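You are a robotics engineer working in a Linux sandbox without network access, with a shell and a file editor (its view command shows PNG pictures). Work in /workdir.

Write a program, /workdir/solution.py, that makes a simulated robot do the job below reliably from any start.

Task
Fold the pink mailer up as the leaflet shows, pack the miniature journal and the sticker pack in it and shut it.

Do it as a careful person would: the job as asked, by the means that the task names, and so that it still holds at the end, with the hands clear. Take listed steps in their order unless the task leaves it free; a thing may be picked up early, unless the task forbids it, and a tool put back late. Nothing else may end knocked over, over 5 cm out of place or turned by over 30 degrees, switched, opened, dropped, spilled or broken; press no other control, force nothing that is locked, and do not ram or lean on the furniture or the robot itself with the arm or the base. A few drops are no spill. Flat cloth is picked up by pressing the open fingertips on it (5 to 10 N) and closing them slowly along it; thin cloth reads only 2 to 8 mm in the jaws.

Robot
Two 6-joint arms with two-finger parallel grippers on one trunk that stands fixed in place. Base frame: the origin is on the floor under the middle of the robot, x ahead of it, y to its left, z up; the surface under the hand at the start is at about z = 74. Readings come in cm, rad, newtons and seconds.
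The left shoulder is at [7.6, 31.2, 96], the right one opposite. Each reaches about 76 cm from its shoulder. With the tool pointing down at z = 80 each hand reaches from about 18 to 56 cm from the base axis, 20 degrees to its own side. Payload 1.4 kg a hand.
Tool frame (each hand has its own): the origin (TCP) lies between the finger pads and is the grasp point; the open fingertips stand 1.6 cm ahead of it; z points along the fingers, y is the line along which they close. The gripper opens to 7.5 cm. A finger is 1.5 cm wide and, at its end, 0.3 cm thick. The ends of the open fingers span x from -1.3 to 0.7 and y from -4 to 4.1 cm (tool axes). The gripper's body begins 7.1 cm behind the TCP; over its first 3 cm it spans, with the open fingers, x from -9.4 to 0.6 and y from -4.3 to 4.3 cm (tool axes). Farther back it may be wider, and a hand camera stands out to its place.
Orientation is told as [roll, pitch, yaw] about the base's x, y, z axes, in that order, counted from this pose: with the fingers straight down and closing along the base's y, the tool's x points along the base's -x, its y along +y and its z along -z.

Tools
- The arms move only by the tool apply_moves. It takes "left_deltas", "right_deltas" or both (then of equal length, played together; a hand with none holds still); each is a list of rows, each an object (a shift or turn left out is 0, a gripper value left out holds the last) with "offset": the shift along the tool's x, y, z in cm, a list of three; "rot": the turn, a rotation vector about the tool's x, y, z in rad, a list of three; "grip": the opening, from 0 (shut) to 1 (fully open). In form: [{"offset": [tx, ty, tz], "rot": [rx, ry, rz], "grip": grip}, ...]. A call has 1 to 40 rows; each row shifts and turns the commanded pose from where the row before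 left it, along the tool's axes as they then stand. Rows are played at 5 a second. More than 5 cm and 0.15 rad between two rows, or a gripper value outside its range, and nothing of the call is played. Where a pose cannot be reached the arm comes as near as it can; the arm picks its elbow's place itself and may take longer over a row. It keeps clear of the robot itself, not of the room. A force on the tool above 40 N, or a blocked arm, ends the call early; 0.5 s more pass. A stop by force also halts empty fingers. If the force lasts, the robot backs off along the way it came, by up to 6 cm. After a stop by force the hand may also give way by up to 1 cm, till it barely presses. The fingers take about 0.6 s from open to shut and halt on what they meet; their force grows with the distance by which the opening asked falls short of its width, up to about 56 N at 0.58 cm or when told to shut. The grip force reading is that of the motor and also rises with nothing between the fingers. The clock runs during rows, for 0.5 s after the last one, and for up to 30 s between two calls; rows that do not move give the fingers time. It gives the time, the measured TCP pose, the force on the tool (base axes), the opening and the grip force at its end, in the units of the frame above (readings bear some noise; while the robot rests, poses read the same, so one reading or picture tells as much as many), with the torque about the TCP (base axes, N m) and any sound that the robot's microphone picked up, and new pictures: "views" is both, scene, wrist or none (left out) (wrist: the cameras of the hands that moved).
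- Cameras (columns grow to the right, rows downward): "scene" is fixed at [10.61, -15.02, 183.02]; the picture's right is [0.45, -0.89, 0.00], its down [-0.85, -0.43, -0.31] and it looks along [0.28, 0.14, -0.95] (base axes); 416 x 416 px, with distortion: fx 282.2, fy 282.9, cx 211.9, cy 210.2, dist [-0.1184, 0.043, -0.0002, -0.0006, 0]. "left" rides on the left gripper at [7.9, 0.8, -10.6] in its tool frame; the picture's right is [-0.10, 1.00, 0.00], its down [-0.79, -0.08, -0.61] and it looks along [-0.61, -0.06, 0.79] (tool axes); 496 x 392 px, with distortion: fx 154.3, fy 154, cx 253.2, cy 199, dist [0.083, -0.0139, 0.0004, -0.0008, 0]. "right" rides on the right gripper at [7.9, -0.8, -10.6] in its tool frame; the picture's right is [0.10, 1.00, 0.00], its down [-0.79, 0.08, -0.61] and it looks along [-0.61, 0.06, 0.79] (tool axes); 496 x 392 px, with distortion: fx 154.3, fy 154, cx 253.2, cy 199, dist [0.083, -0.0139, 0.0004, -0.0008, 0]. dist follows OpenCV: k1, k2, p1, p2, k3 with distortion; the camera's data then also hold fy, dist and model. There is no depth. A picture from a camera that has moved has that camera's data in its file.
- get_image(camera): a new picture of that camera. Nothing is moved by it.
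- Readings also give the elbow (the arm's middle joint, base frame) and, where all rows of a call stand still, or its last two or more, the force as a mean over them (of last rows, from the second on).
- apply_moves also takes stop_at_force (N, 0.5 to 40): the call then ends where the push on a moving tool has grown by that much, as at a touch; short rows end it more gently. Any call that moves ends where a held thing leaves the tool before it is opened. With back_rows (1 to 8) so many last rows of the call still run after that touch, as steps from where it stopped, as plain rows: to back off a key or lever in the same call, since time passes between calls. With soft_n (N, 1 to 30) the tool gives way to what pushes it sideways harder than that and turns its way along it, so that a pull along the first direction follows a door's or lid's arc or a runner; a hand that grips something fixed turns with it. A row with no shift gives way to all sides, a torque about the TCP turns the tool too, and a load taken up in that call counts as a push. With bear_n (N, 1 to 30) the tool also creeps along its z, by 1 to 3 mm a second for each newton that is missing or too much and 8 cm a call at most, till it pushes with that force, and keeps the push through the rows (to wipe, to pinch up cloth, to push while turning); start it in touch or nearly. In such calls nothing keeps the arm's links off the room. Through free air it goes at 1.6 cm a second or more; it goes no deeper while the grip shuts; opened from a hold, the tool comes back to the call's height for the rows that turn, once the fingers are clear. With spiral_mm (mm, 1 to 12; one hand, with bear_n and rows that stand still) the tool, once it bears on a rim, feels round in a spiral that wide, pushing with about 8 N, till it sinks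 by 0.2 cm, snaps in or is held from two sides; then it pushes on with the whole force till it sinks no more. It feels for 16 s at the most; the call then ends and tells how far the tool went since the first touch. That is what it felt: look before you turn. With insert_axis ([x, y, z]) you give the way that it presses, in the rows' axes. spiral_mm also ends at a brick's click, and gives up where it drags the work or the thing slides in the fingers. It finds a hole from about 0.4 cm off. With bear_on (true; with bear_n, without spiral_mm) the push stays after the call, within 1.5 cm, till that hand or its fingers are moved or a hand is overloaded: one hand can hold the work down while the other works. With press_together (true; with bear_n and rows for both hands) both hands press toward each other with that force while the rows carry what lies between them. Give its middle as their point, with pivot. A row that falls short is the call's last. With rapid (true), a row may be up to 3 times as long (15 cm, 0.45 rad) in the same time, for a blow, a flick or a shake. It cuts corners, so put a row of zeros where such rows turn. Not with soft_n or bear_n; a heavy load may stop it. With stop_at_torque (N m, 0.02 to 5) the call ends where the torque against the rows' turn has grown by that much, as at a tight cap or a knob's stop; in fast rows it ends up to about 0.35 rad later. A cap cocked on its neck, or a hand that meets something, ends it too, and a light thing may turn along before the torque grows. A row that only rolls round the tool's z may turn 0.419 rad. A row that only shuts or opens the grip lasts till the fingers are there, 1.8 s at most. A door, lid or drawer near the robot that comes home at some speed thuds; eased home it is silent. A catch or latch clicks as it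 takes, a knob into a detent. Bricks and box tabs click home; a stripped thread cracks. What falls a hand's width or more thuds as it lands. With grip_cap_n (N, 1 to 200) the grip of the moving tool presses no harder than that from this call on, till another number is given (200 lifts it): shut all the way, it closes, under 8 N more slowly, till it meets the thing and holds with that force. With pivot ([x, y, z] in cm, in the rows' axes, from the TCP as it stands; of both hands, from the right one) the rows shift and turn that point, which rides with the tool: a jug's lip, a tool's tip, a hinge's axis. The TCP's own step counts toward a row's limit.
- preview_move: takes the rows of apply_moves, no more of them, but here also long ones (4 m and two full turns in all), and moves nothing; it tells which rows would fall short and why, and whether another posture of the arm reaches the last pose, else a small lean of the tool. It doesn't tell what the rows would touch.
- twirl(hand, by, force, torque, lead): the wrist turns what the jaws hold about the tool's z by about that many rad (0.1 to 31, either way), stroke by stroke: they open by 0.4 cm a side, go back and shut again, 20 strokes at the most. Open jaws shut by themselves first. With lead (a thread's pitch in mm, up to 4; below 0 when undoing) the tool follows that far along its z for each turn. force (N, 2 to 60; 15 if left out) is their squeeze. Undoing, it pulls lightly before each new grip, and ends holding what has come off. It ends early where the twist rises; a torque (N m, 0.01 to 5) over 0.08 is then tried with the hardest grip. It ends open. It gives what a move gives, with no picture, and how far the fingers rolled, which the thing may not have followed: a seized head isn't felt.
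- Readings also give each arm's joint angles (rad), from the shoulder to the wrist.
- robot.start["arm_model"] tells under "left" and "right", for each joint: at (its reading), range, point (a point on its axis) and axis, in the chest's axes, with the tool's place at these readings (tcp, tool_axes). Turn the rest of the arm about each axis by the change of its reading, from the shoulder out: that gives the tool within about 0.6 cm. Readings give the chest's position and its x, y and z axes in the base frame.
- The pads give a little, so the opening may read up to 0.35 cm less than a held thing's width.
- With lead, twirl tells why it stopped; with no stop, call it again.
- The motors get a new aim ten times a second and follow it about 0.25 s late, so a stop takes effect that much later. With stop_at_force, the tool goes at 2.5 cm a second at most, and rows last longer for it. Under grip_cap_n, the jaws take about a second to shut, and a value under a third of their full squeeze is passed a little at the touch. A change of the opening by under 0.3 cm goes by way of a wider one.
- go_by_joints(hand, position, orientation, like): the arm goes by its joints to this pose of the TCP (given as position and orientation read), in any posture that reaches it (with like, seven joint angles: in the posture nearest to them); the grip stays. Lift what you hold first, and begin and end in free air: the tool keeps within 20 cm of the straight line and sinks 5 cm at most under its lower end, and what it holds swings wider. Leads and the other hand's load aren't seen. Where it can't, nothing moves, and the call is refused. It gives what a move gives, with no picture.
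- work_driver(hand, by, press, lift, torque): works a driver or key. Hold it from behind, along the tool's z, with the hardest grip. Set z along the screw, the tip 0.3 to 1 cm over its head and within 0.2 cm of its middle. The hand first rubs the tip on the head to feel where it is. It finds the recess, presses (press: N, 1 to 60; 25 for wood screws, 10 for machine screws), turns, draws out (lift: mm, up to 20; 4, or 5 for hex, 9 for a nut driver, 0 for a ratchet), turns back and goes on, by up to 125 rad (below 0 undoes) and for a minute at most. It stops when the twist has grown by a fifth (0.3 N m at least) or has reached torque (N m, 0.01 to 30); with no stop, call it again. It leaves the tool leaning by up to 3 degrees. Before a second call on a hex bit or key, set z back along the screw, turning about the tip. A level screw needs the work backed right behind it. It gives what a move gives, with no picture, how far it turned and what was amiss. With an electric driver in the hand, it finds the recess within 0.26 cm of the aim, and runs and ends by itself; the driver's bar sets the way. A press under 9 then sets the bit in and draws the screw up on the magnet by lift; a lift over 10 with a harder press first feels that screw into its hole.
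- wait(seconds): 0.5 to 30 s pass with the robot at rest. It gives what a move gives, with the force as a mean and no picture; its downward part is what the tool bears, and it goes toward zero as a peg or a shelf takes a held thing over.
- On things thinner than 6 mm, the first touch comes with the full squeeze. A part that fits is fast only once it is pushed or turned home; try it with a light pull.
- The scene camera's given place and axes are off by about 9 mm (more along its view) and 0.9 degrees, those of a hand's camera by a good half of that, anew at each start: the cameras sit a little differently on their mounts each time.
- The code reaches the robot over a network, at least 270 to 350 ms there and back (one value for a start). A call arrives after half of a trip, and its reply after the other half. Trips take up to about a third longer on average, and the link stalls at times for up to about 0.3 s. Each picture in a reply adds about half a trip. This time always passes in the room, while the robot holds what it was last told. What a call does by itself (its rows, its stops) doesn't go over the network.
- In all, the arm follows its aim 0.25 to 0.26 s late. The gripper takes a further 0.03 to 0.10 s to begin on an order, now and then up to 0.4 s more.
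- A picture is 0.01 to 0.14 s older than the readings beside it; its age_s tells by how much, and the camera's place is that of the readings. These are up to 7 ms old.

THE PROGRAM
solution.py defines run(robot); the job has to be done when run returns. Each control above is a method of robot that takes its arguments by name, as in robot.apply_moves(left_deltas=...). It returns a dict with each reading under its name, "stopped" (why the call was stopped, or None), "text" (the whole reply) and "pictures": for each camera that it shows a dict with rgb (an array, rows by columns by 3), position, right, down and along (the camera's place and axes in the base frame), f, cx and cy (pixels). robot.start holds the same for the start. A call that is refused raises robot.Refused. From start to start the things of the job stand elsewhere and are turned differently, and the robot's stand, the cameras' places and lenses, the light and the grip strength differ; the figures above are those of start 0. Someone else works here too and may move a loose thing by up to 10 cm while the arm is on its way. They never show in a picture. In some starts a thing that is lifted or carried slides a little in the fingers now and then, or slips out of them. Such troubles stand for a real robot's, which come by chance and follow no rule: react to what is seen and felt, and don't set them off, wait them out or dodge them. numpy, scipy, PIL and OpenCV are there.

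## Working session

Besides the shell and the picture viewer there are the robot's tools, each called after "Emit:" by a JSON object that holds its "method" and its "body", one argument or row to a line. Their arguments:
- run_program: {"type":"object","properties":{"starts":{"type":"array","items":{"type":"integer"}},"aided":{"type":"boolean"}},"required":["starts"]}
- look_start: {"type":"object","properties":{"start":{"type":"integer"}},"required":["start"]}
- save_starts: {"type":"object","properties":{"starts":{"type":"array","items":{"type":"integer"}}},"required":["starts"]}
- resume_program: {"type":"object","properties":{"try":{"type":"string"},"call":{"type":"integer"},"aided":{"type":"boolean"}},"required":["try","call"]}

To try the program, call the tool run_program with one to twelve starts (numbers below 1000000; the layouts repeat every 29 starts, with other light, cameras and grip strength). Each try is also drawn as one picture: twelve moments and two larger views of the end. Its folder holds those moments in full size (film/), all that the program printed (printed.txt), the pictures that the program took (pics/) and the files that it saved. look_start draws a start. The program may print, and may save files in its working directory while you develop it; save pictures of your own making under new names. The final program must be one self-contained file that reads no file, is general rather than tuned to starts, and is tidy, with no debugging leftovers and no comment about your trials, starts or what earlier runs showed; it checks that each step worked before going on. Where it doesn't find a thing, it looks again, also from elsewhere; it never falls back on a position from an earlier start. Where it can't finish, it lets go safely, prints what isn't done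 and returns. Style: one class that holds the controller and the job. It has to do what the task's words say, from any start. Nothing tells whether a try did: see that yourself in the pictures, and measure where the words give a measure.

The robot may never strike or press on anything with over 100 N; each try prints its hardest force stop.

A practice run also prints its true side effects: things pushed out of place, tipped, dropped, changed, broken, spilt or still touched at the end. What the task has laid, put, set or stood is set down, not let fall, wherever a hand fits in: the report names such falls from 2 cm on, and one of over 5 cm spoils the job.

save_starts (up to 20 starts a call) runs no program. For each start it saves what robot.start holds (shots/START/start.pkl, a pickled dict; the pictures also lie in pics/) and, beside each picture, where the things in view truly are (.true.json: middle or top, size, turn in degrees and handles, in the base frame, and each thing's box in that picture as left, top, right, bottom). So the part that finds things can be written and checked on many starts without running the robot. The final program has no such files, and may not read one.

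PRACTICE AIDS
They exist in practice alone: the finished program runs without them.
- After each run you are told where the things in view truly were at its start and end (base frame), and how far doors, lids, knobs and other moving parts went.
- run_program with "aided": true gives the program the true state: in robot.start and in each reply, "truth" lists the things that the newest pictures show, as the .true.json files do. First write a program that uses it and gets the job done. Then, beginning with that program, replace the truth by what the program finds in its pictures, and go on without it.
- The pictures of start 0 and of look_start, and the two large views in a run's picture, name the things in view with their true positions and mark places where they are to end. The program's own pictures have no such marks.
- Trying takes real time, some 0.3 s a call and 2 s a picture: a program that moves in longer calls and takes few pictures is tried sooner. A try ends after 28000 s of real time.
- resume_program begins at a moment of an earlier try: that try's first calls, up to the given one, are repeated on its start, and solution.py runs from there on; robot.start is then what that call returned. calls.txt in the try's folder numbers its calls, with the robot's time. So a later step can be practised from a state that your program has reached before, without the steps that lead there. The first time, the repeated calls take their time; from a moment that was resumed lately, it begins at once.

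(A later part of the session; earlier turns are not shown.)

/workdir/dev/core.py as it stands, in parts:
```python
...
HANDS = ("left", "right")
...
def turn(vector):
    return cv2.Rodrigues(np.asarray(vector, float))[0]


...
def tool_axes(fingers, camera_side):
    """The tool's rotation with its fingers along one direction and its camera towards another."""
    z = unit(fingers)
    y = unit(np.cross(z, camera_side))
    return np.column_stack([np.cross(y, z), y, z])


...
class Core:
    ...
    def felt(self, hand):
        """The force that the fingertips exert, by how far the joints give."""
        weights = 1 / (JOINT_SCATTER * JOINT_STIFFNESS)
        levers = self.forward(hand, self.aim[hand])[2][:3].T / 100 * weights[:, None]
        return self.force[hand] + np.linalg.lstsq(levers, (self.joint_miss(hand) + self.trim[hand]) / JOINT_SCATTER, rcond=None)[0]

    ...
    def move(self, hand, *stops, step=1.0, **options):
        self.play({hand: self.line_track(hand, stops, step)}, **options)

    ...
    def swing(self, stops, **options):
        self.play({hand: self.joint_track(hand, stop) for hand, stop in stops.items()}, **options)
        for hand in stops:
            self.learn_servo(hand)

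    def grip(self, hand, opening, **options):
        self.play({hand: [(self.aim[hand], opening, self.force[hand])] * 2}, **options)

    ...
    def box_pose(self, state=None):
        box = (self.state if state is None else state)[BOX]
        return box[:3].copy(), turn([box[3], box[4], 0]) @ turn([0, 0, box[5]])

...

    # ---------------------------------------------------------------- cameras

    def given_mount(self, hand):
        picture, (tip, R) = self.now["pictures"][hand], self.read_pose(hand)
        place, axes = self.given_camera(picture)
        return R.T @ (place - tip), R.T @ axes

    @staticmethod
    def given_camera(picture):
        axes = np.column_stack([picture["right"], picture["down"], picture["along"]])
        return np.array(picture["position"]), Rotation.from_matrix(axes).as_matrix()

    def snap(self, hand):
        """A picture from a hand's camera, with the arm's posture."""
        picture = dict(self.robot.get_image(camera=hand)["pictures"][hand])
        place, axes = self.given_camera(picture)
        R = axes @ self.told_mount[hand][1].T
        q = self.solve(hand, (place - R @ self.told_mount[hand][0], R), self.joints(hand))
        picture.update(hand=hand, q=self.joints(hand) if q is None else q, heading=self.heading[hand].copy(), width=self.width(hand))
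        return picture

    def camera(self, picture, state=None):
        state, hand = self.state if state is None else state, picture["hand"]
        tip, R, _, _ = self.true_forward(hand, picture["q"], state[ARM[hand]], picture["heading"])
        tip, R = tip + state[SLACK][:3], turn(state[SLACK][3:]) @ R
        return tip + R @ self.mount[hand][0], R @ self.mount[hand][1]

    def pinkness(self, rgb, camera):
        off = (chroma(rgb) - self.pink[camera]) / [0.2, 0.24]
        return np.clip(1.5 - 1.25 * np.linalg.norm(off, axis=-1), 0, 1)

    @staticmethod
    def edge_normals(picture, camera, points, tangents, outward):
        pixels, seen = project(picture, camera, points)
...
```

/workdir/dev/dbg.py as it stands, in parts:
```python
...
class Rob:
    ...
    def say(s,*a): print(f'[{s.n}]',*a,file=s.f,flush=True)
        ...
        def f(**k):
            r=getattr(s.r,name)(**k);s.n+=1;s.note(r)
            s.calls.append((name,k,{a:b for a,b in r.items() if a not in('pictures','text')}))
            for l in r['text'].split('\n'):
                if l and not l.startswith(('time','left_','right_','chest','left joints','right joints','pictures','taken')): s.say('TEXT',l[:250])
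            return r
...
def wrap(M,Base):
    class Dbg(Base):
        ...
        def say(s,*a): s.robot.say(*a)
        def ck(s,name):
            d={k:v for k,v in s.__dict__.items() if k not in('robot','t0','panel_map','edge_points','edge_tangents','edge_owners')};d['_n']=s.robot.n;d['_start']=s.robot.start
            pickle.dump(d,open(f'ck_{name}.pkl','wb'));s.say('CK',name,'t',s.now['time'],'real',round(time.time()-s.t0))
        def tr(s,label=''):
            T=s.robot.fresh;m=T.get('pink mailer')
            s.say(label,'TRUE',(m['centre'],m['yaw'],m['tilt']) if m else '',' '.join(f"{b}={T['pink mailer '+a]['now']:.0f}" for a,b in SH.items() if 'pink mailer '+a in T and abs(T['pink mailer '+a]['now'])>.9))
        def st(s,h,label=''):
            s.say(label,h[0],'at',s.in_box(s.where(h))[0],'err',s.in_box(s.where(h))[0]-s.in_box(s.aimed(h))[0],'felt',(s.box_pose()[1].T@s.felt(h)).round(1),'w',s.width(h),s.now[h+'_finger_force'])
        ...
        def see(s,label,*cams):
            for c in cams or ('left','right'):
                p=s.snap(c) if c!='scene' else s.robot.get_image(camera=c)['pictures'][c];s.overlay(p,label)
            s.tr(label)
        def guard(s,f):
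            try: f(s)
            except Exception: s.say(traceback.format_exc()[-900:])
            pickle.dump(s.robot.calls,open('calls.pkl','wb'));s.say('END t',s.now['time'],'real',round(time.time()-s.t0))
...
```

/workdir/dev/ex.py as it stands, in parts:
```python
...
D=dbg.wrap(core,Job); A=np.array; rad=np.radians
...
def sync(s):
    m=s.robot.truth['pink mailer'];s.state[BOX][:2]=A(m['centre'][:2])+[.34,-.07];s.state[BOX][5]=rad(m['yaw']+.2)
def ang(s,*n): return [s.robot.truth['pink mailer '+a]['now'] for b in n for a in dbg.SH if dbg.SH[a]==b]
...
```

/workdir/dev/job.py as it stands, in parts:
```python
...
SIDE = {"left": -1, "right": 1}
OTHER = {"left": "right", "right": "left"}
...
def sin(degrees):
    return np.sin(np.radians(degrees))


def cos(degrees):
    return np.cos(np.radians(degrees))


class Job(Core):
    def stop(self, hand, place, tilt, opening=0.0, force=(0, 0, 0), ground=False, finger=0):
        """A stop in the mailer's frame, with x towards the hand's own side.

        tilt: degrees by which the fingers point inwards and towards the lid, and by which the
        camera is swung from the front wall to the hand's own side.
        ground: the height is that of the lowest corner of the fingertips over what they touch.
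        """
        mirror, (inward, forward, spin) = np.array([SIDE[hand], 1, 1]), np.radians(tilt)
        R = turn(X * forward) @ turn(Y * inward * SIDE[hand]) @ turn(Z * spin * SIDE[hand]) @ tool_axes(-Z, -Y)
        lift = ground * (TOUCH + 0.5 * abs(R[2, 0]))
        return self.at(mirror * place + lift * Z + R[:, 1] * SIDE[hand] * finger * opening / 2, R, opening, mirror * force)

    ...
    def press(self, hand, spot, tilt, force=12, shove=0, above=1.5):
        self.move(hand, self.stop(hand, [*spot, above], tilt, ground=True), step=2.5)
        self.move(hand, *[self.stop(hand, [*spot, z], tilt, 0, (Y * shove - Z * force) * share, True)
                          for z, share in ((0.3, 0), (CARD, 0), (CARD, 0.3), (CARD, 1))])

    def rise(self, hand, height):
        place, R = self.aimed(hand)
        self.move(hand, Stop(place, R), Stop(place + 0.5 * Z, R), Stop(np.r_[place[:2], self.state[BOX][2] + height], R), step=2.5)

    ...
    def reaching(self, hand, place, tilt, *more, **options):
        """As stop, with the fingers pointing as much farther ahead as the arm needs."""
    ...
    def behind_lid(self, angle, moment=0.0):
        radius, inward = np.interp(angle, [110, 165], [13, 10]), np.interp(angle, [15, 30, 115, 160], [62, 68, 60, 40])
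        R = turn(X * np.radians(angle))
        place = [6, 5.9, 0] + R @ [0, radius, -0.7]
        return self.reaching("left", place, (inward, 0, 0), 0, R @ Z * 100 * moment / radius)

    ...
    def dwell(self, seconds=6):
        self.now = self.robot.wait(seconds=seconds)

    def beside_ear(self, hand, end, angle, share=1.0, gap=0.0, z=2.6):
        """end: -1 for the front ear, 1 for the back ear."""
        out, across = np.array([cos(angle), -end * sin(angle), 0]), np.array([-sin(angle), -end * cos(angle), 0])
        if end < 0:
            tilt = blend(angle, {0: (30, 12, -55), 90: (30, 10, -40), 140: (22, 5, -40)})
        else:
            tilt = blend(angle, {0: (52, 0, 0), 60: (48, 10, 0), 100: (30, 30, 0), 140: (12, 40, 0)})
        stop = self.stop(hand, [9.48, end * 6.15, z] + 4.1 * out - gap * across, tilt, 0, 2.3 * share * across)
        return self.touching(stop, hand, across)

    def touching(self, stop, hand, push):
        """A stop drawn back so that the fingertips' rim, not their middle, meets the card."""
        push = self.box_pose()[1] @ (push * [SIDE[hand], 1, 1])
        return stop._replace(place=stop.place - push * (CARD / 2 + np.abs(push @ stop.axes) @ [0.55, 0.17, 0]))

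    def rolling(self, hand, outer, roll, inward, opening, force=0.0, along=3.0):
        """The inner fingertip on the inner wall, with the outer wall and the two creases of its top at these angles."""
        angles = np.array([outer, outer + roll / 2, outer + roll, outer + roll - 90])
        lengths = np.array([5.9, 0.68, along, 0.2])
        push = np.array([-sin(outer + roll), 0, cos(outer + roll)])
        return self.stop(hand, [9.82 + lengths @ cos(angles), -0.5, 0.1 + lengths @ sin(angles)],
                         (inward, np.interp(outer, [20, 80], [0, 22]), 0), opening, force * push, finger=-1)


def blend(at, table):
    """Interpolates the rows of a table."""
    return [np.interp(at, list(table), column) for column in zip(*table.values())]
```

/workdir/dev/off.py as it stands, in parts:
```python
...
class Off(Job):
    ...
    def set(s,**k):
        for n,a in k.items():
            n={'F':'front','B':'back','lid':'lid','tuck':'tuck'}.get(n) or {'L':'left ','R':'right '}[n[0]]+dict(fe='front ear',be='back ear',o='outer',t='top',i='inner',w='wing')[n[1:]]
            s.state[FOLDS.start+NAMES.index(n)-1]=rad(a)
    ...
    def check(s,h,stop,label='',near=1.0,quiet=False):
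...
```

```bash
cd /workdir && python3 - <<'E'
s=open('dev/job.py').read()
s=s.replace('''    def touching(''','''    def fold_ear(self, hand, end):
        self.move(hand, self.stop(hand, [17.5, 0, 5], (40, 5, 0)), self.stop(hand, [17.5, end * 8.5, 4 if end > 0 else 7], (40, 5, 0)),
                  self.beside_ear(hand, end, 0, 0, 1.5, 2.6 if end > 0 else 7), self.beside_ear(hand, end, 0, 0, 1.5), step=2.5)
        for aa in ((0,15,30,45),(60,75,90),(105,120,130,140)):
            self.move(hand, *[self.beside_ear(hand, end, a, min(a / 30, 1)) for a in aa]);self.st(hand);self.tr()
        self.dwell();self.see('ear',OTHER[hand])
        self.move(hand, *[self.beside_ear(hand, end, a, 0) for a in (135, 115, 95, 75, 60)], step=1.5)

    def touching(''')
open('dev/job.py','w').write(s)
s=open('dev/dbg.py').read()
s=s.replace("abs(T['pink mailer '+a]['now'])>.9","abs(T['pink mailer '+a]['now'])>2.4")
open('dev/dbg.py','w').write(s)
E
cat > solution.py <<'E'
import sys; sys.path.insert(0,'/workdir/dev')
from ex import *
I=np.interp
def exp(s):
    h='left'
    s.swing({h:s.stop(h,[18,0,12],(45,0,0))});s.press('right',[13.5,-3],(50,0,0),28,above=5)
    s.move(h,s.reaching(h,[19,15,9],(60,0,0)),s.reaching(h,[18,18,4],(62,0,0)),s.behind_lid(18),s.behind_lid(30),step=2)
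    s.move(h,*[s.behind_lid(a,I(a,[33,80,140],[0,.2,.28])) for a in (45,60,75,90,105,120,132,138)],step=1.5);s.dwell();s.st(h);s.tr()
    s.move(h,*[s.behind_lid(a) for a in (135,120,105,90,75,66)],s.reaching(h,[18,12,12],(55,0,0)),step=2);s.rise('right',9);s.swing({h:s.stop(h,[18,0,12],(35,0,0))});s.tr();sync(s);s.ck('back')
    for h in HANDS:
        o=OTHER[h];s.press(o,[2,-1.5],(22,24,0),25,above=8)
        s.fold_ear(h,-1);s.tr();s.fold_ear(h,1);s.move(h,s.stop(h,[16,0,9],(35,10,0)),step=2.5);s.rise(o,9);s.see('ears',o);s.move(o,s.stop(o,[16,0,9],(35,10,0)),step=2.5);sync(s);s.ck('ears'+h)
def run(robot): D(robot,'/workdir/runs/043_start1/ck_front.pkl').guard(exp)
E
```

```text
(no output)
```

Emit:
{"method": "resume_program", "body": {
  "try": "043_start1",
  "call": 163,
  "aided": true
}}

```text
start 1: the program ran to its end; ended at 491 s after 31 calls; force stops 0; side effects: mailer is still touched; picture: runs/044_start1/film.png
truly, at the start (base frame, cm): pink mailer middle [37.6, -0.7, 74.1], turned -84.0 degrees; miniature journal middle [31.5, 42.5, 74.9], turned 28.0 degrees; pink mailer inside top [38.0, -0.7, 74.3], turned -84.0 degrees; sticker pack middle [26.7, -28.2, 74.8], turned 44.0 degrees; pink mailer right front ear middle [30.2, -13.7, 74.1], turned to -0.0 degrees (shut 90.0, open 0.0); pink mailer left inner wall middle [35.6, 18.5, 74.1], turned to 0.0 degrees (shut 90.0, open 0.0); pink mailer left wall top middle [35.9, 15.3, 74.1], turned to 0.0 degrees (shut 90.0, open 0.0); pink mailer left outer wall middle [36.2, 12.0, 74.1], turned to -0.0 degrees (shut 90.0, open 0.0); pink mailer right outer wall middle [38.9, -13.4, 74.1], turned to -0.0 degrees (shut 90.0, open 0.0); pink mailer right wall top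 middle [39.2, -16.7, 74.1], turned to 0.0 degrees (shut 90.0, open 0.0); pink mailer right inner wall middle [39.6, -19.9, 74.1], turned to 0.0 degrees (shut 90.0, open 0.0); pink mailer left front ear middle [27.6, 10.4, 74.1], turned to -0.0 degrees (shut 90.0, open 0.0); pink mailer left back ear middle [45.0, 12.2, 74.1], turned to 0.0 degrees (shut 90.0, open 0.0); pink mailer front wall middle [28.8, -1.6, 74.1], turned to 0.0 degrees (shut 90.0, open 0.0); pink mailer right back ear middle [47.5, -11.8, 74.1], turned to 0.0 degrees (shut 90.0, open 0.0); pink mailer left lid wing middle [54.0, 11.9, 74.1], turned to 0.0 degrees (shut 90.0, open 0.0)
truly, at the end (base frame, cm): pink mailer middle [37.3, 0.5, 74.1], turned -80.0 degrees; miniature journal middle [31.5, 42.5, 74.9], turned 28.0 degrees; pink mailer inside top [37.7, 0.6, 74.3], turned -80.0 degrees; sticker pack middle [26.7, -28.2, 74.8], turned 44.0 degrees; pink mailer front wall middle [30.8, -0.6, 77.0], turned to 76.3 degrees (shut 90.0, open 0.0); pink mailer left front ear middle [31.7, 9.2, 77.5], turned to 88.4 degrees (shut 90.0, open 0.0); pink mailer back wall middle [44.4, 1.7, 76.8], turned to 64.3 degrees (shut 90.0, open 0.0); pink mailer right wall top middle [40.0, -15.3, 74.2], turned to 1.1 degrees (shut 90.0, open 0.0); pink mailer right inner wall middle [40.6, -18.5, 74.2], turned to -0.0 degrees (shut 90.0, open 0.0); pink mailer left back ear middle [40.3, 10.8, 77.8], turned to 86.6 degrees (shut 90.0, open 0.0); pink mailer right outer wall middle [39.5, -12.1, 74.2], turned to 0.1 degrees (shut 90.0, open 0.0); pink mailer left outer wall middle [35.1, 13.1, 74.2], turned to 0.2 degrees (shut 90.0, open 0.0); pink mailer right front ear middle [32.8, -12.6, 76.9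], turned to -0.7 degrees (shut 90.0, open 0.0); pink mailer right back ear middle [46.4, -10.2, 76.7], turned to -1.0 degrees (shut 90.0, open 0.0); pink mailer right lid wing middle [50.0, -8.3, 84.8], turned to 0.4 degrees (shut 90.0, open 0.0); pink mailer left wall top middle [34.5, 16.3, 74.3], turned to 16.0 degrees (shut 90.0, open 0.0)
truly, parts that move: pink mailer right front ear turns from 90 (shut) to 0 (open) degrees: -0 at the start, -11.9 to 1 on the way, -0.7 at the end; pink mailer left inner wall turns from 90 (shut) to 0 (open) degrees: 0 at the start, 0 to 1 on the way, 0.9 at the end; pink mailer left wall top turns from 90 (shut) to 0 (open) degrees: 0 at the start, 0 to 16.1 on the way, 16 at the end; pink mailer left outer wall turns from 90 (shut) to 0 (open) degrees: -0 at the start, -0 to 1.2 on the way, 0.2 at the end; pink mailer right outer wall turns from 90 (shut) to 0 (open) degrees: -0 at the start, -0.1 to 2.3 on the way, 0.1 at the end; pink mailer right wall top turns from 90 (shut) to 0 (open) degrees: 0 at the start, 0 to 1.2 on the way, 1.1 at the end; pink mailer right inner wall turns from 90 (shut) to 0 (open) degrees: 0 at the start, 0 to 0 on the way, -0 at the end; pink mailer left front ear turns from 90 (shut) to 0 (open) degrees: -0 at the start, -11.9 to 149.7 on the way, 88.4 at the end
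```

```bash
cd /workdir && dev/L; dev/V 3 .5 ''
```

```text
/workdir/runs/044_start1
[169]  l at [-6.14 -3.1   8.04] err [-0.14 -0.94 -0.16] felt [ 0.1 -0.2 -1.7] w 0.0 44.0
[169]  TRUE ([37.3, 0.6, 74.2], -80.0, 0) F=84 lid=9 Lw=18 Rbe=-3
[172]  TRUE ([37.3, 0.6, 74.2], -80.0, 0) Lt=16 Lw=18
[172] CK back t 427.9 real 23
[176]  l at [-12.33  -2.92   2.92] err [0.24 0.52 0.32] felt [ 1.9  1.1 -1.3] w 0.0 43.7
[176]  TRUE ([37.3, 0.6, 74.1], -80.0, 0) F=86 B=78 Lfe=54 Lt=16 Lw=18
[177]  l at [-9.35 -1.65  3.14] err [0.63 0.39 0.54] felt [ 1.3 -0.1 -0.9] w 0.0 43.7
[177]  TRUE ([37.4, 0.6, 74.1], -80.0, 0) F=83 B=78 Lfe=102 Lt=16 Lw=18
[178]  l at [-6.28 -3.72  2.84] err [ 0.46 -0.69  0.24] felt [-0.  -0.7 -0.4] w 0.0 44.4
[178]  TRUE ([37.4, 0.6, 74.1], -80.0, 0) F=76 B=78 Lfe=149 Lt=16 Lw=18
[180] ear TRUE ([37.4, 0.6, 74.1], -80.0, 0) F=76 B=78 Lfe=150 Lt=16
[181]  TRUE ([37.4, 0.6, 74.1], -80.0, 0) F=76 B=78 Lfe=88 Lt=16 Lw=18
[183]  l at [-12.52   2.6    2.78] err [ 0.26 -1.05  0.18] felt [ 1.6  0.3 -1.1] w 0.0 43.2
[183]  TRUE ([37.4, 0.6, 74.1], -80.0, 0) F=76 B=82 Lfe=88 Lbe=61 Lt=16 Lw=18
[184]  l at [-9.63  1.52  2.45] err [ 0.08 -0.53 -0.15] felt [ 3.3  1.5 -2.3] w 0.0 44.1
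[184]  TRUE ([37.4, 0.6, 74.1], -80.0, 0) F=76 B=77 Lfe=88 Lbe=96 Lt=16 Lw=60
[185]  l at [-5.76  3.91  3.54] err [0.9  0.78 0.94] felt [ 0.5  0.9 -0.4] w 0.0 43.6
[185]  TRUE ([37.4, 0.6, 74.1], -80.0, 0) F=76 B=65 Lfe=88 Lbe=146 Lt=16 Lw=61
[187] ear TRUE ([37.4, 0.6, 74.1], -80.0, 0) F=76 B=65 Lfe=88 Lbe=147 Lt=16 Lw=58
[191] ears TRUE ([37.3, 0.5, 74.1], -80.0, 0) F=76 B=64 Lfe=88 Lbe=87 Lt=16 Lw=54
[192] CK earsleft t 485.3 real 63
[194] TEXT left hand out of reach, approached as far as the arm can: row 11 (row 11: the arm would meet the robot's body; short by 0.5 cm and 0.017 rad)
[194]  - Z * force) * share, True)
    ~~~~~~~~~^^^^^^^^^^^^^^^^^^^^^^^^^^^^^^^^^^^^^^^^^^^^^^^^^^^^^^^^^^^^^^^^^^^^^^^^^^^^^^^^^^^^
                      for z, share in ((0.3, 0), (CARD, 0), (CARD, 0.3), (CARD, 1))])
                      ^^^^^^^^^^^^^^^^^^^^^^^^^^^^^^^^^^^^^^^^^^^^^^^^^^^^^^^^^^^^^^^
  File "/workdir/dev/core.py", line 321, in move
    self.play({hand: self.line_track(hand, stops, step)}, **options)
    ~~~~~~~~~^^^^^^^^^^^^^^^^^^^^^^^^^^^^^^^^^^^^^^^^^^^^^^^^^^^^^^^
  File "/workdir/dev/core.py", line 238, in play
    self.after_move(tracks)
    ~~~~~~~~~~~~~~~^^^^^^^^
  File "/workdir/dev/core.py", line 246, in after_move
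    raise Trouble(f"a move ended early ({self.now['stopped'] or short[0]})")
core.Trouble: a move ended early (left hand out of reach, approached as far as the arm can: row 11 (row 11: the arm would meet the robot's body; short by 0.5 cm and 0.017 rad))
[194] END t 490.5 real 65
```

View /workdir/view/a.png

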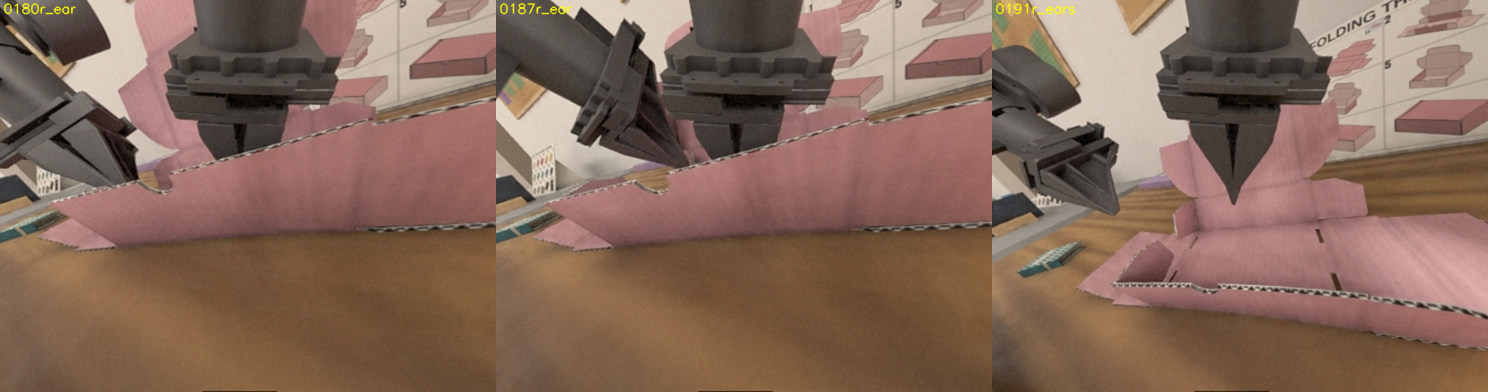

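```bash
cd /workdir && python3 - <<'E'
s=open('dev/dbg.py').read()
s=s.replace("except Exception: s.say(traceback.format_exc()[-900:])","except Exception as e: s.say('EXC',repr(e)[:300],[f'{f.name}:{f.lineno}' for f in traceback.extract_tb(e.__traceback__)][1:])")
open('dev/dbg.py','w').write(s)
E
sed -i 's/cut -c1-220/cut -c1-420/' dev/L
cat > solution.py <<'E'
import sys; sys.path.insert(0,'/workdir/dev')
from ex import *
I=np.interp
def exp(s):
    h='left';s.press('right',[4,-.5],(25,18,0),25,above=8)
    at=lambda x,z:s.stop(h,[x,-.5,z],(55,0,0))
    s.move(h,at(25,5),step=2.5);s.move(h,at(23.5,.55),at(20.6,.55),at(19.3,2.5));s.st(h);s.tr()
    K=A([(10,25,55,0,1),(30,35,55,0,1.5),(60,40,55,0,1.8),(91,45,45,2,2),(91,90,25,4.4,3),(91,135,12,3.2,3),(90,165,3,1.8,0),(90,180,0,.9,0)])
    for a,b in zip(K,K[1:]):
        s.move(h,*[s.rolling(h,*k) for k in np.linspace(a,b,4)[1:]],step=.6);s.st(h,b[:2]);s.tr()
        if b[0]>80: s.see('roll',h)
    s.grip(h,0);s.dwell(1);s.st(h);s.see('sq',h)
    s.grip(h,3);s.tr();s.rise(h,9);s.rise('right',9);s.see('rolled');s.ck('rolled')
def run(robot): D(robot,'/workdir/runs/044_start1/ck_earsleft.pkl').guard(exp)
E
```

```text
(no output)
```

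Emit:
{"method": "resume_program", "body": {
  "try": "044_start1",
  "call": 192,
  "aided": true
}}

```text
start 1: the program ran to its end; ended at 525 s after 24 calls; force stops 0; side effects: mailer left inner is still touched; picture: runs/045_start1/film.png
truly, at the start (base frame, cm): pink mailer middle [37.6, -0.7, 74.1], turned -84.0 degrees; miniature journal middle [31.5, 42.5, 74.9], turned 28.0 degrees; pink mailer inside top [38.0, -0.7, 74.3], turned -84.0 degrees; sticker pack middle [26.7, -28.2, 74.8], turned 44.0 degrees; pink mailer right front ear middle [30.2, -13.7, 74.1], turned to -0.0 degrees (shut 90.0, open 0.0); pink mailer left inner wall middle [35.6, 18.5, 74.1], turned to 0.0 degrees (shut 90.0, open 0.0); pink mailer left wall top middle [35.9, 15.3, 74.1], turned to 0.0 degrees (shut 90.0, open 0.0); pink mailer left outer wall middle [36.2, 12.0, 74.1], turned to -0.0 degrees (shut 90.0, open 0.0); pink mailer right outer wall middle [38.9, -13.4, 74.1], turned to -0.0 degrees (shut 90.0, open 0.0); pink mailer right wall top middle [39.2, -16.7, 74.1], turned to 0.0 degrees (shut 90.0, open 0.0); pink mailer right inner wall middle [39.6, -19.9, 74.1], turned to 0.0 degrees (shut 90.0, open 0.0); pink mailer left front ear middle [27.6, 10.4, 74.1], turned to -0.0 degrees (shut 90.0, open 0.0); pink mailer left back ear middle [45.0, 12.2, 74.1], turned to 0.0 degrees (shut 90.0, open 0.0); pink mailer front wall middle [28.8, -1.6, 74.1], turned to 0.0 degrees (shut 90.0, open 0.0); pink mailer right back ear middle [47.5, -11.8, 74.1], turned to 0.0 degrees (shut 90.0, open 0.0); pink mailer left lid wing middle [54.0, 11.9, 74.1], turned to 0.0 degrees (shut 90.0, open 0.0)
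truly, at the end (base frame, cm): pink mailer middle [37.3, 0.5, 74.1], turned -80.0 degrees; miniature journal middle [31.5, 42.5, 74.9], turned 28.0 degrees; pink mailer inside top [37.7, 0.6, 74.3], turned -80.0 degrees; sticker pack middle [26.7, -28.2, 74.8], turned 44.0 degrees; pink mailer left inner wall middle [36.0, 8.2, 82.1], turned to 7.1 degrees (shut 90.0, open 0.0); pink mailer left wall top middle [35.6, 10.8, 80.2], turned to 57.0 degrees (shut 90.0, open 0.0); pink mailer left outer wall middle [35.6, 10.7, 77.1], turned to 81.4 degrees (shut 90.0, open 0.0); pink mailer left front ear middle [31.2, 9.1, 77.8], turned to 90.5 degrees (shut 90.0, open 0.0); pink mailer left back ear middle [40.6, 10.7, 77.9], turned to 90.2 degrees (shut 90.0, open 0.0); pink mailer front wall middle [30.4, -0.6, 76.8], turned to 67.4 degrees (shut 90.0, open 0.0); pink mailer left lid wing middle [45.3, 12.0, 85.4], turned to 54.4 degrees (shut 90.0, open 0.0); pink mailer back wall middle [44.5, 1.8, 76.8], turned to 62.2 degrees (shut 90.0, open 0.0); pink mailer right front ear middle [32.4, -12.6, 76.7], turned to -0.7 degrees (shut 90.0, open 0.0); pink mailer lid middle [48.5, 2.4, 84.4], turned to -0.2 degrees (shut 90.0, open 0.0); pink mailer right outer wall middle [39.5, -12.1, 74.2], turned to 0.1 degrees (shut 90.0, open 0.0); pink mailer right back ear middle [46.5, -10.2, 76.6], turned to -1.0 degrees (shut 90.0, open 0.0)
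truly, parts that move: pink mailer right front ear turns from 90 (shut) to 0 (open) degrees: -0 at the start, -0.8 to -0 on the way, -0.7 at the end; pink mailer left inner wall turns from 90 (shut) to 0 (open) degrees: 0 at the start, 0 to 14.5 on the way, 7.1 at the end; pink mailer left wall top turns from 90 (shut) to 0 (open) degrees: 0 at the start, 0 to 77.5 on the way, 57 at the end; pink mailer left outer wall turns from 90 (shut) to 0 (open) degrees: -0 at the start, -0 to 108.1 on the way, 81.4 at the end; pink mailer right outer wall turns from 90 (shut) to 0 (open) degrees: -0 at the start, -0.1 to 2.3 on the way, 0.1 at the end; pink mailer right wall top turns from 90 (shut) to 0 (open) degrees: 0 at the start, 0 to 1.2 on the way, 1.1 at the end; pink mailer right inner wall turns from 90 (shut) to 0 (open) degrees: 0 at the start, 0 to 0 on the way, -0 at the end; pink mailer left front ear turns from 90 (shut) to 0 (open) degrees: -0 at the start, -0.8 to 151.6 on the way, 90.5 at the end
```

```bash
cd /workdir && dev/L 'roll TRUE'; dev/V 4 .45 ''
```

```text
/workdir/runs/045_start1
[196]  l at [-19.58  -0.71   2.45] err [-0.28 -0.21 -0.05] felt [ 2.6  0.5 -1.3] w 0.0 43.6
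[196]  TRUE ([37.3, 0.5, 74.1], -80.0, 0) F=76 B=64 Lfe=88 Lbe=87 Lo=5 Lt=28 Li=7
[197] [30. 35.] l at [-16.78  -0.6    6.34] err [ 0.06 -0.1   0.16] felt [ 2.1  0.6 -0.3] w 0.0 44.3
[197]  TRUE ([37.3, 0.5, 74.1], -80.0, 0) F=76 B=64 Lfe=88 Lbe=87 Lo=34 Lt=29 Li=7 Lw=54
[198] [60. 40.] l at [-12.48  -0.76   8.91] err [ 0.08 -0.27  0.04] felt [ 1.5  0.5 -0.2] w 0.0 43.5
[198]  TRUE ([37.3, 0.5, 74.1], -80.0, 0) F=76 B=64 Lfe=88 Lbe=87 Lo=66 Lt=26 Li=5 Lw=54
[199] [91. 45.] l at [-7.86 -0.69  8.34] err [ 0.27 -0.45  0.14] felt [ 0.6  0.7 -1.6] w 1.99 0.6
[199]  TRUE ([37.3, 0.5, 74.1], -80.0, 0) F=76 B=64 Lfe=106 Lbe=103 Lo=94 Lt=34 Li=8 Lw=54
[201] [91. 90.] l at [-5.79 -0.57  8.  ] err [ 2.43 -0.42  2.25] felt [  0.5   4.5 -13.8] w 4.39 0.1
[201]  TRUE ([37.3, 0.5, 74.1], -80.0, 0) F=73 B=66 Lfe=144 Lbe=121 Lo=102 Lt=46 Li=12 Lw=54
[203] [ 91. 135.] l at [-5.83 -0.34  6.98] err [2.59 0.04 3.06] felt [ -0.    6.1 -20.7] w 3.17 0.1
[203]  TRUE ([37.3, 0.5, 74.1], -80.0, 0) F=69 B=66 Lfe=139 Lbe=133 Lo=103 Lt=57 Li=14 Lw=54
[205] [ 90. 165.] l at [-5.81 -0.09  6.2 ] err [3.27 0.39 3.  ] felt [ -1.4   4.9 -15.6] w 1.76 0.1
[205]  TRUE ([37.3, 0.5, 74.1], -80.0, 0) F=67 B=66 Lfe=150 Lbe=150 Lo=107 Lt=74 Li=7 Lw=54
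[207] [ 90. 180.] l at [-6.18 -0.11  5.97] err [3.21 0.38 2.96] felt [ -1.9   4.8 -15.7] w 0.85 0.0
[207]  TRUE ([37.3, 0.6, 74.1], -80.0, 0) F=66 B=66 Lfe=151 Lbe=150 Lo=108 Lt=75 Li=6 Lw=54
[210]  l at [-6.5  -0.    5.89] err [2.89 0.5  2.89] felt [ -1.1   4.6 -16.5] w 0.0 38.2
[211] sq TRUE ([37.3, 0.6, 74.1], -80.0, 0) F=66 B=65 Lfe=152 Lbe=151 Lo=108 Lt=76 Li=5 Lw=54
[212]  TRUE ([37.3, 0.6, 74.1], -80.0, 0) F=66 B=65 Lfe=151 Lbe=151 Lo=108 Lt=78 Li=4 Lw=54
[216] rolled TRUE ([37.3, 0.5, 74.1], -80.0, 0) F=67 B=62 Lfe=90 Lbe=90 Lo=81 Lt=57 Li=7 Lw=54
[216] CK rolled t 524.1 real 36
[216] END t 524.1 real 36
```

View /workdir/view/a.png

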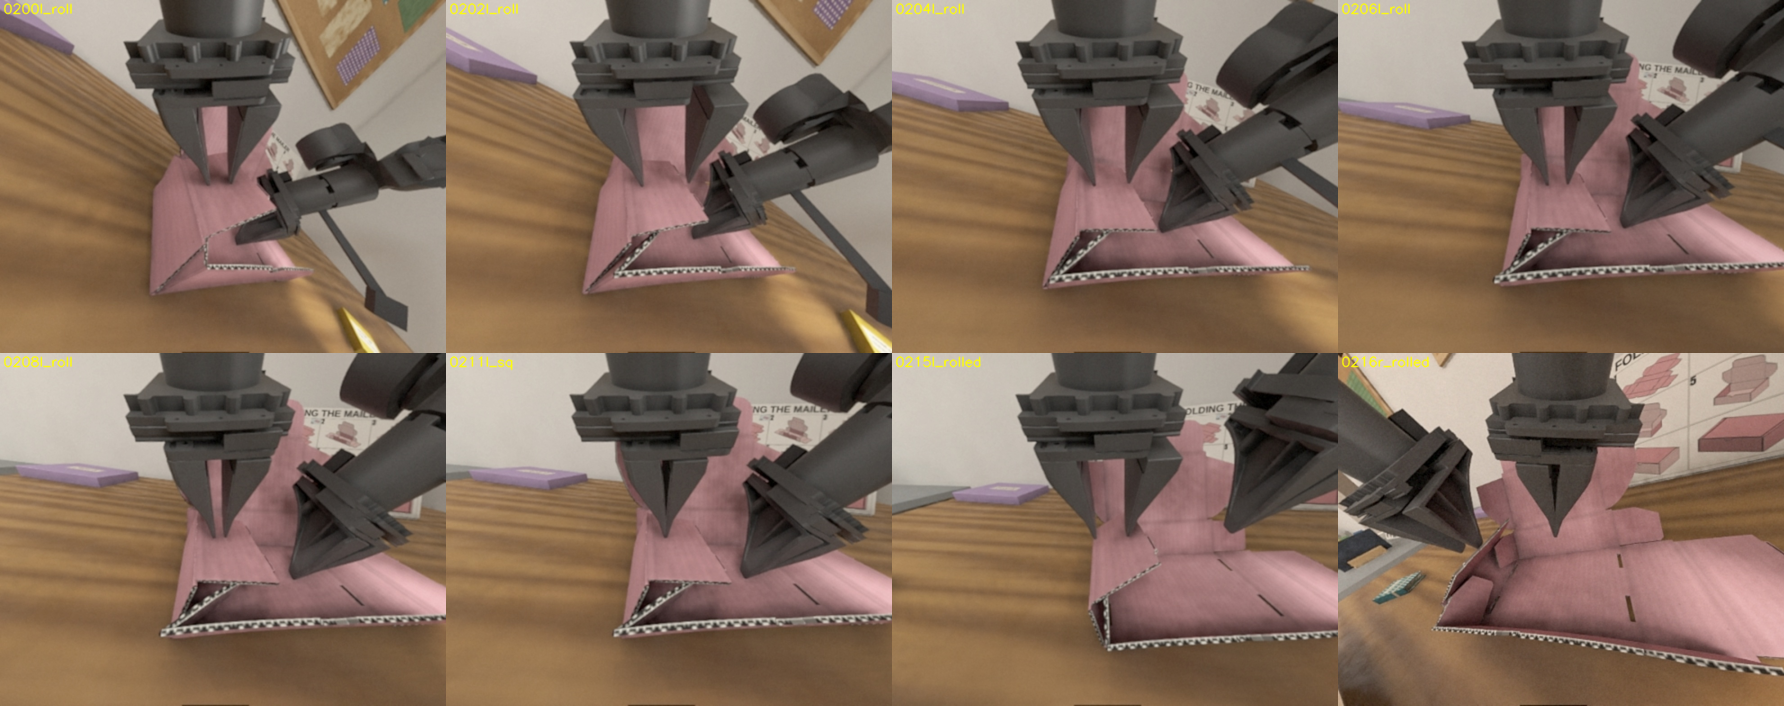

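```bash
cd /workdir && cat > solution.py <<'E'
import sys; sys.path.insert(0,'/workdir/dev')
from ex import *
I=np.interp
def exp(s):
    h='left';s.press('right',[1.5,1.2],(31,3,0),28,above=3)
    mid=lambda a,w,z=0:s.stop(h,[2.8,-5.9-4.3*cos(a),4.3*sin(a)+z],(20,15,90),w)
    s.move(h,mid(84,5,5),mid(84,5),step=2)
    for a,T in ((74,0),(92,0),(60,0),(92,0),(92,8),(60,8),(92,0),(92,8),(105,8),(120,8)):
        s.move(h,mid(a,.5));
        if T: s.dwell(T)
        b=ang(s,'F')[0];f=s.now['left_finger_force'];g=s.box_pose()[1].T@s.felt(h)
        s.move(h,mid(np.clip(a,66,82),6));s.say(a,T,'held',b,f,g,'rest',ang(s,'F'))
def run(robot): D(robot,'/workdir/runs/043_start1/ck_front.pkl').guard(exp)
E
```

```text
(no output)
```

Emit:
{"method": "resume_program", "body": {
  "try": "043_start1",
  "call": 163,
  "aided": true
}}

```text
start 1: the program ran to its end; ended at 448 s after 23 calls; force stops 0; side effects: mailer is still touched; picture: runs/046_start1/film.png
truly, at the start (base frame, cm): pink mailer middle [37.6, -0.7, 74.1], turned -84.0 degrees; miniature journal middle [31.5, 42.5, 74.9], turned 28.0 degrees; pink mailer inside top [38.0, -0.7, 74.3], turned -84.0 degrees; sticker pack middle [26.7, -28.2, 74.8], turned 44.0 degrees; pink mailer right front ear middle [30.2, -13.7, 74.1], turned to -0.0 degrees (shut 90.0, open 0.0); pink mailer left inner wall middle [35.6, 18.5, 74.1], turned to 0.0 degrees (shut 90.0, open 0.0); pink mailer left wall top middle [35.9, 15.3, 74.1], turned to 0.0 degrees (shut 90.0, open 0.0); pink mailer left outer wall middle [36.2, 12.0, 74.1], turned to -0.0 degrees (shut 90.0, open 0.0); pink mailer right outer wall middle [38.9, -13.4, 74.1], turned to -0.0 degrees (shut 90.0, open 0.0); pink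 mailer right wall top middle [39.2, -16.7, 74.1], turned to 0.0 degrees (shut 90.0, open 0.0); pink mailer right inner wall middle [39.6, -19.9, 74.1], turned to 0.0 degrees (shut 90.0, open 0.0); pink mailer left front ear middle [27.6, 10.4, 74.1], turned to -0.0 degrees (shut 90.0, open 0.0); pink mailer left back ear middle [45.0, 12.2, 74.1], turned to 0.0 degrees (shut 90.0, open 0.0); pink mailer front wall middle [28.8, -1.6, 74.1], turned to 0.0 degrees (shut 90.0, open 0.0); pink mailer right back ear middle [47.5, -11.8, 74.1], turned to 0.0 degrees (shut 90.0, open 0.0); pink mailer left lid wing middle [54.0, 11.9, 74.1], turned to 0.0 degrees (shut 90.0, open 0.0)
truly, at the end (base frame, cm): pink mailer middle [37.2, 0.7, 74.1], turned -80.0 degrees; miniature journal middle [31.5, 42.5, 74.9], turned 28.0 degrees; pink mailer inside top [37.6, 0.7, 74.3], turned -80.0 degrees; sticker pack middle [26.7, -28.2, 74.8], turned 44.0 degrees; pink mailer front wall middle [31.0, -0.4, 77.0], turned to 82.4 degrees (shut 90.0, open 0.0); pink mailer back wall middle [45.5, 2.1, 75.7], turned to 32.0 degrees (shut 90.0, open 0.0); pink mailer left front ear middle [28.9, 11.5, 76.9], turned to -0.7 degrees (shut 90.0, open 0.0); pink mailer right outer wall middle [39.5, -11.9, 74.2], turned to 0.0 degrees (shut 90.0, open 0.0); pink mailer right front ear middle [33.1, -12.4, 76.9], turned to -0.7 degrees (shut 90.0, open 0.0); pink mailer right back ear middle [47.5, -9.8, 75.6], turned to -0.3 degrees (shut 90.0, open 0.0); pink mailer left outer wall middle [35.0, 13.3, 74.2], turned to 0.6 degrees (shut 90.0, open 0.0); pink mailer right wall top middle [40.0, -15.2, 74.2], turned to -0.0 degrees (shut 90.0, open 0.0); pink mailer left wall top middle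 [34.4, 16.5, 74.3], turned to 16.0 degrees (shut 90.0, open 0.0); pink mailer lid middle [52.8, 3.4, 80.3], turned to 0.2 degrees (shut 90.0, open 0.0); pink mailer left back ear middle [43.3, 14.0, 75.6], turned to -0.0 degrees (shut 90.0, open 0.0); pink mailer right inner wall middle [40.6, -18.4, 74.2], turned to -0.0 degrees (shut 90.0, open 0.0)
truly, parts that move: pink mailer right front ear turns from 90 (shut) to 0 (open) degrees: -0 at the start, -0.8 to -0 on the way, -0.7 at the end; pink mailer left inner wall turns from 90 (shut) to 0 (open) degrees: 0 at the start, 0 to 0 on the way, 0 at the end; pink mailer left wall top turns from 90 (shut) to 0 (open) degrees: 0 at the start, 0 to 16 on the way, 16 at the end; pink mailer left outer wall turns from 90 (shut) to 0 (open) degrees: -0 at the start, -0 to 0.6 on the way, 0.6 at the end; pink mailer right outer wall turns from 90 (shut) to 0 (open) degrees: -0 at the start, -0 to -0 on the way, 0 at the end; pink mailer right wall top turns from 90 (shut) to 0 (open) degrees: 0 at the start, 0 to 0 on the way, -0 at the end; pink mailer right inner wall turns from 90 (shut) to 0 (open) degrees: 0 at the start, 0 to 0 on the way, -0 at the end; pink mailer left front ear turns from 90 (shut) to 0 (open) degrees: -0 at the start, -0.8 to -0 on the way, -0.7 at the end
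```

```bash
cd /workdir && dev/L
```

```text
/workdir/runs/046_start1
[168] 74 0 held 75.7 0.3 [ 0.13 -0.55  0.31] rest [75.2]
[170] 92 0 held 81.6 1.0 [ 0.14  0.69 -0.05] rest [81.6]
[172] 60 0 held 68.3 0.5 [ 0.52 -1.24  0.05] rest [68.3]
[174] 92 0 held 83.4 0.2 [ 0.13  0.63 -0.34] rest [80.9]
[177] 92 8 held 82.0 1.0 [ 0.41  0.86 -0.25] rest [82.0]
[180] 60 8 held 66.9 1.3 [ 0.36 -0.89 -0.91] rest [67.2]
[182] 92 0 held 83.4 0.5 [ 0.25  0.75 -0.81] rest [78.6]
[185] 92 8 held 81.4 1.2 [ 0.4   0.96 -0.45] rest [81.4]
[186] TEXT stopped in row 2 (left hand): the held thing left the tool; the commanded pose is now the measured one
[186] EXC Trouble('a move ended early (stopped in row 2 (left hand): the held thing left the tool; the commanded pose is now the measured one)') ['exp:9', 'move:321', 'play:238', 'after_move:246']
[186] END t 448.2 real 39
```

```bash
cd /workdir && python3 - <<'E'
s=open('dev/job.py').read()
s=s.replace("mirror, (inward, forward, spin) = np.array([SIDE[hand], 1, 1]), np.radians(tilt)","mirror, (inward, forward, spin, sweep) = np.array([SIDE[hand], 1, 1]), np.radians([*tilt, 0][:4])")
s=s.replace("@ tool_axes(-Z, -Y)\n","@ turn(X * sweep) @ tool_axes(-Z, -Y)\n")
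s=s.replace("{0: (52, 0, 0), 60: (48, 10, 0), 100: (30, 30, 0), 140: (12, 40, 0)}","{0: (52, 0, 0), 45: (52, 12, 0), 85: (46, 38, 0), 110: (30, 42, 0), 135: (18, 42, 0)}")
s=s.replace("90: (30, 10, -40), 140: (22, 5, -40)}","90: (32, 14, -40), 135: (24, 16, -40)}").replace("2.3 * share","1.3 * share")
a=s.index("    def rolling");b=s.index("\n\ndef blend")
s=s[:a]+'''    @staticmethod
    def on_side(outer, top, inner, along, off=0.0):
        """The x and z of a spot of the inner wall, with the side's three panels pointing at these angles."""
        angles, lengths = np.array([outer, top, inner, inner - 90]), np.array([5.9, 0.68, along, off])
        return np.array([9.82 + lengths @ cos(angles), 0.1 + lengths @ sin(angles)])

    def holding_side(self, hand, outer, top, inner, opening=0.0, along=3.0):
        x, z = self.on_side(outer, top, inner, along)
        return self.stop(hand, [x, -2, z], (90 - inner, 0, 0, 12), opening)

    def astride(self, hand, outer_tip, inner_tip, y=-1.5):
        (x, z), (dx, dz) = np.add(outer_tip, inner_tip) / 2, np.subtract(inner_tip, outer_tip)
        return self.stop(hand, [x, y, z], (np.degrees(np.arctan2(dz, -dx)), 0, 0, 20), np.hypot(dx, dz))

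    def outside_wall(self, hand, angle, gap=0.0, share=1.0):
        out, across = np.array([cos(angle), 0, sin(angle)]), np.array([-sin(angle), 0, cos(angle)])
        place = [9.82, -1.5, 0.1] + 4.4 * out - (gap + np.interp(angle, [20, 45], [0.9, 0.25])) * across
        return self.stop(hand, place, (52, 0, 0, 15), 0, 1.6 * share * across)
'''+s[b:]
open('dev/job.py','w').write(s)
E
cat > /tmp/a.py <<'E'
import sys;sys.path.insert(0,'/workdir/dev')
from off import *
s=Off(37.5,.6,-80);s.set(F=84,Lt=16,Lw=20,B=82,lid=0)
h='left';S='L';s.check(h,s.stop(h,[18,0,12],(35,0,0)),quiet=True)
s.check(OTHER[h],s.stop(OTHER[h],[4,-2,.17],(22,18,0),ground=True))
for end,n in ((-1,'fe'),(1,'be')):
    for a in (45,70,90,110,130):
        s.set(**{S+n:a});s.check(h,s.beside_ear(h,end,a),a,near=1)
    s.set(**{S+n:84})
for k in ((8,35,35),(5,35,70),(3,30,100),(3,28,120),(40,62,120)):
    s.set(Lo=k[0],Lt=k[1]-k[0],Li=k[2]-k[1]);s.check(h,s.holding_side(h,*k),k)
for a in (22,45,70,88): s.set(Lo=a);s.check(h,s.outside_wall(h,a),a)
for o,t,i,tip in ((54,76,130,(14,4.5)),(88,113,180,(10.2,3.6)),(89,120,210,(10.1,3.3)),(90,135,240,(10,3)),(90,170,268,(10,2.6))):
    s.set(Lo=o,Lt=t-o,Li=i-t);st=s.astride(h,tip,s.on_side(o,t,i,3.5,.2));s.check(h,st,(o,i,round(st.opening,1)))
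E
python3 /tmp/a.py
```

```text
 r [ 4.  -2.   0.5] | floor:tip 0.2
45 l [-12.6  -3.4   2.6] | left front ear:tip 0.1
70 l [-11.2  -2.4   2.6] | left front ear:tip 0.2
90 l [-10.   -2.1   2.6] | left front ear:tip 0.1
110 l [-8.6 -2.1  2.6] | left front ear:tip 0.1, left wing:body 0.4
130 l [-7.3 -2.6  2.6] | left front ear:tip 0.1, left wing:body 0.2
45 l [-12.8   3.6   2.6] | left back ear:tip 0.1
70 l [-11.2   2.4   2.6] | left back ear:tip 0.1, left wing:body 0.4
90 l [-9.7  2.   2.6] | left back ear:tip 0.1, left wing:fing 0.1, TABLE:cam 2.3
110 l [-8.4  2.2  2.6] | left front ear:fing 0.3, left back ear:tip 0.1, left wing:fing -0.0
130 l [-7.2  2.7  2.6] | left front ear:fing 0.7, left back ear:tip 0.2, left wing:fing 0.4
(8, 35, 35) l [-18.7  -2.    3. ] | left inner:tip -0.0
(5, 35, 70) l [-17.3  -2.    3.8] | left inner:tip -0.0
(3, 30, 100) l [-15.8  -2.    3.7] | left inner:tip -0.0, left wing:fing -0.0
(3, 28, 120) l [-14.8  -2.    3.3] | left inner:tip -0.0, left wing:fing 0.3
(40, 62, 120) l [-13.2  -2.    7.1] | left inner:fing -0.0
22 l [-14.2  -1.5   1. ] | left outer:tip -0.1, left top:tip -0.1, left inner:tip -0.1, TABLE:body 1.8
45 l [-13.1  -1.5   3. ] | left outer:tip -0.0, left top:tip -0.0, left inner:tip 0.2
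70 l [-11.6  -1.5   4.1] | left outer:tip 0.0, left top:tip 0.6
88 l [-10.2  -1.5   4.5] | left front ear:tip 0.1, left outer:tip 0.1, left top:tip 0.9
(54, 130, np.float64(4.7)) l [-12.7  -1.5   6.4] | left outer:tip 0.6, left top:tip 0.7, left inner:tip 0.1
(88, 180, np.float64(5.1)) l [-8.2 -1.5  5.2] | left front ear:tip 0.2, left outer:tip 0.2, left inner:tip 0.1
(89, 210, np.float64(4.0)) l [-8.3 -1.5  4.2] | left front ear:tip 0.1, left outer:tip 0.2, left inner:tip 0.1, left wing:fing 0.7
(90, 240, np.float64(2.6)) l [-8.7 -1.5  3.3] | left front ear:tip 0.0, left outer:tip 0.1, left top:tip 0.8, left inner:tip 0.1, left wing:fing 0.7
(90, 268, np.float64(1.2)) l [-9.4 -1.5  2.6] | left front ear:tip -0.0, left back ear:tip 0.9, left outer:tip 0.2, left top:tip 0.2, left inner:tip 0.2, left wing:fing 0.8
```

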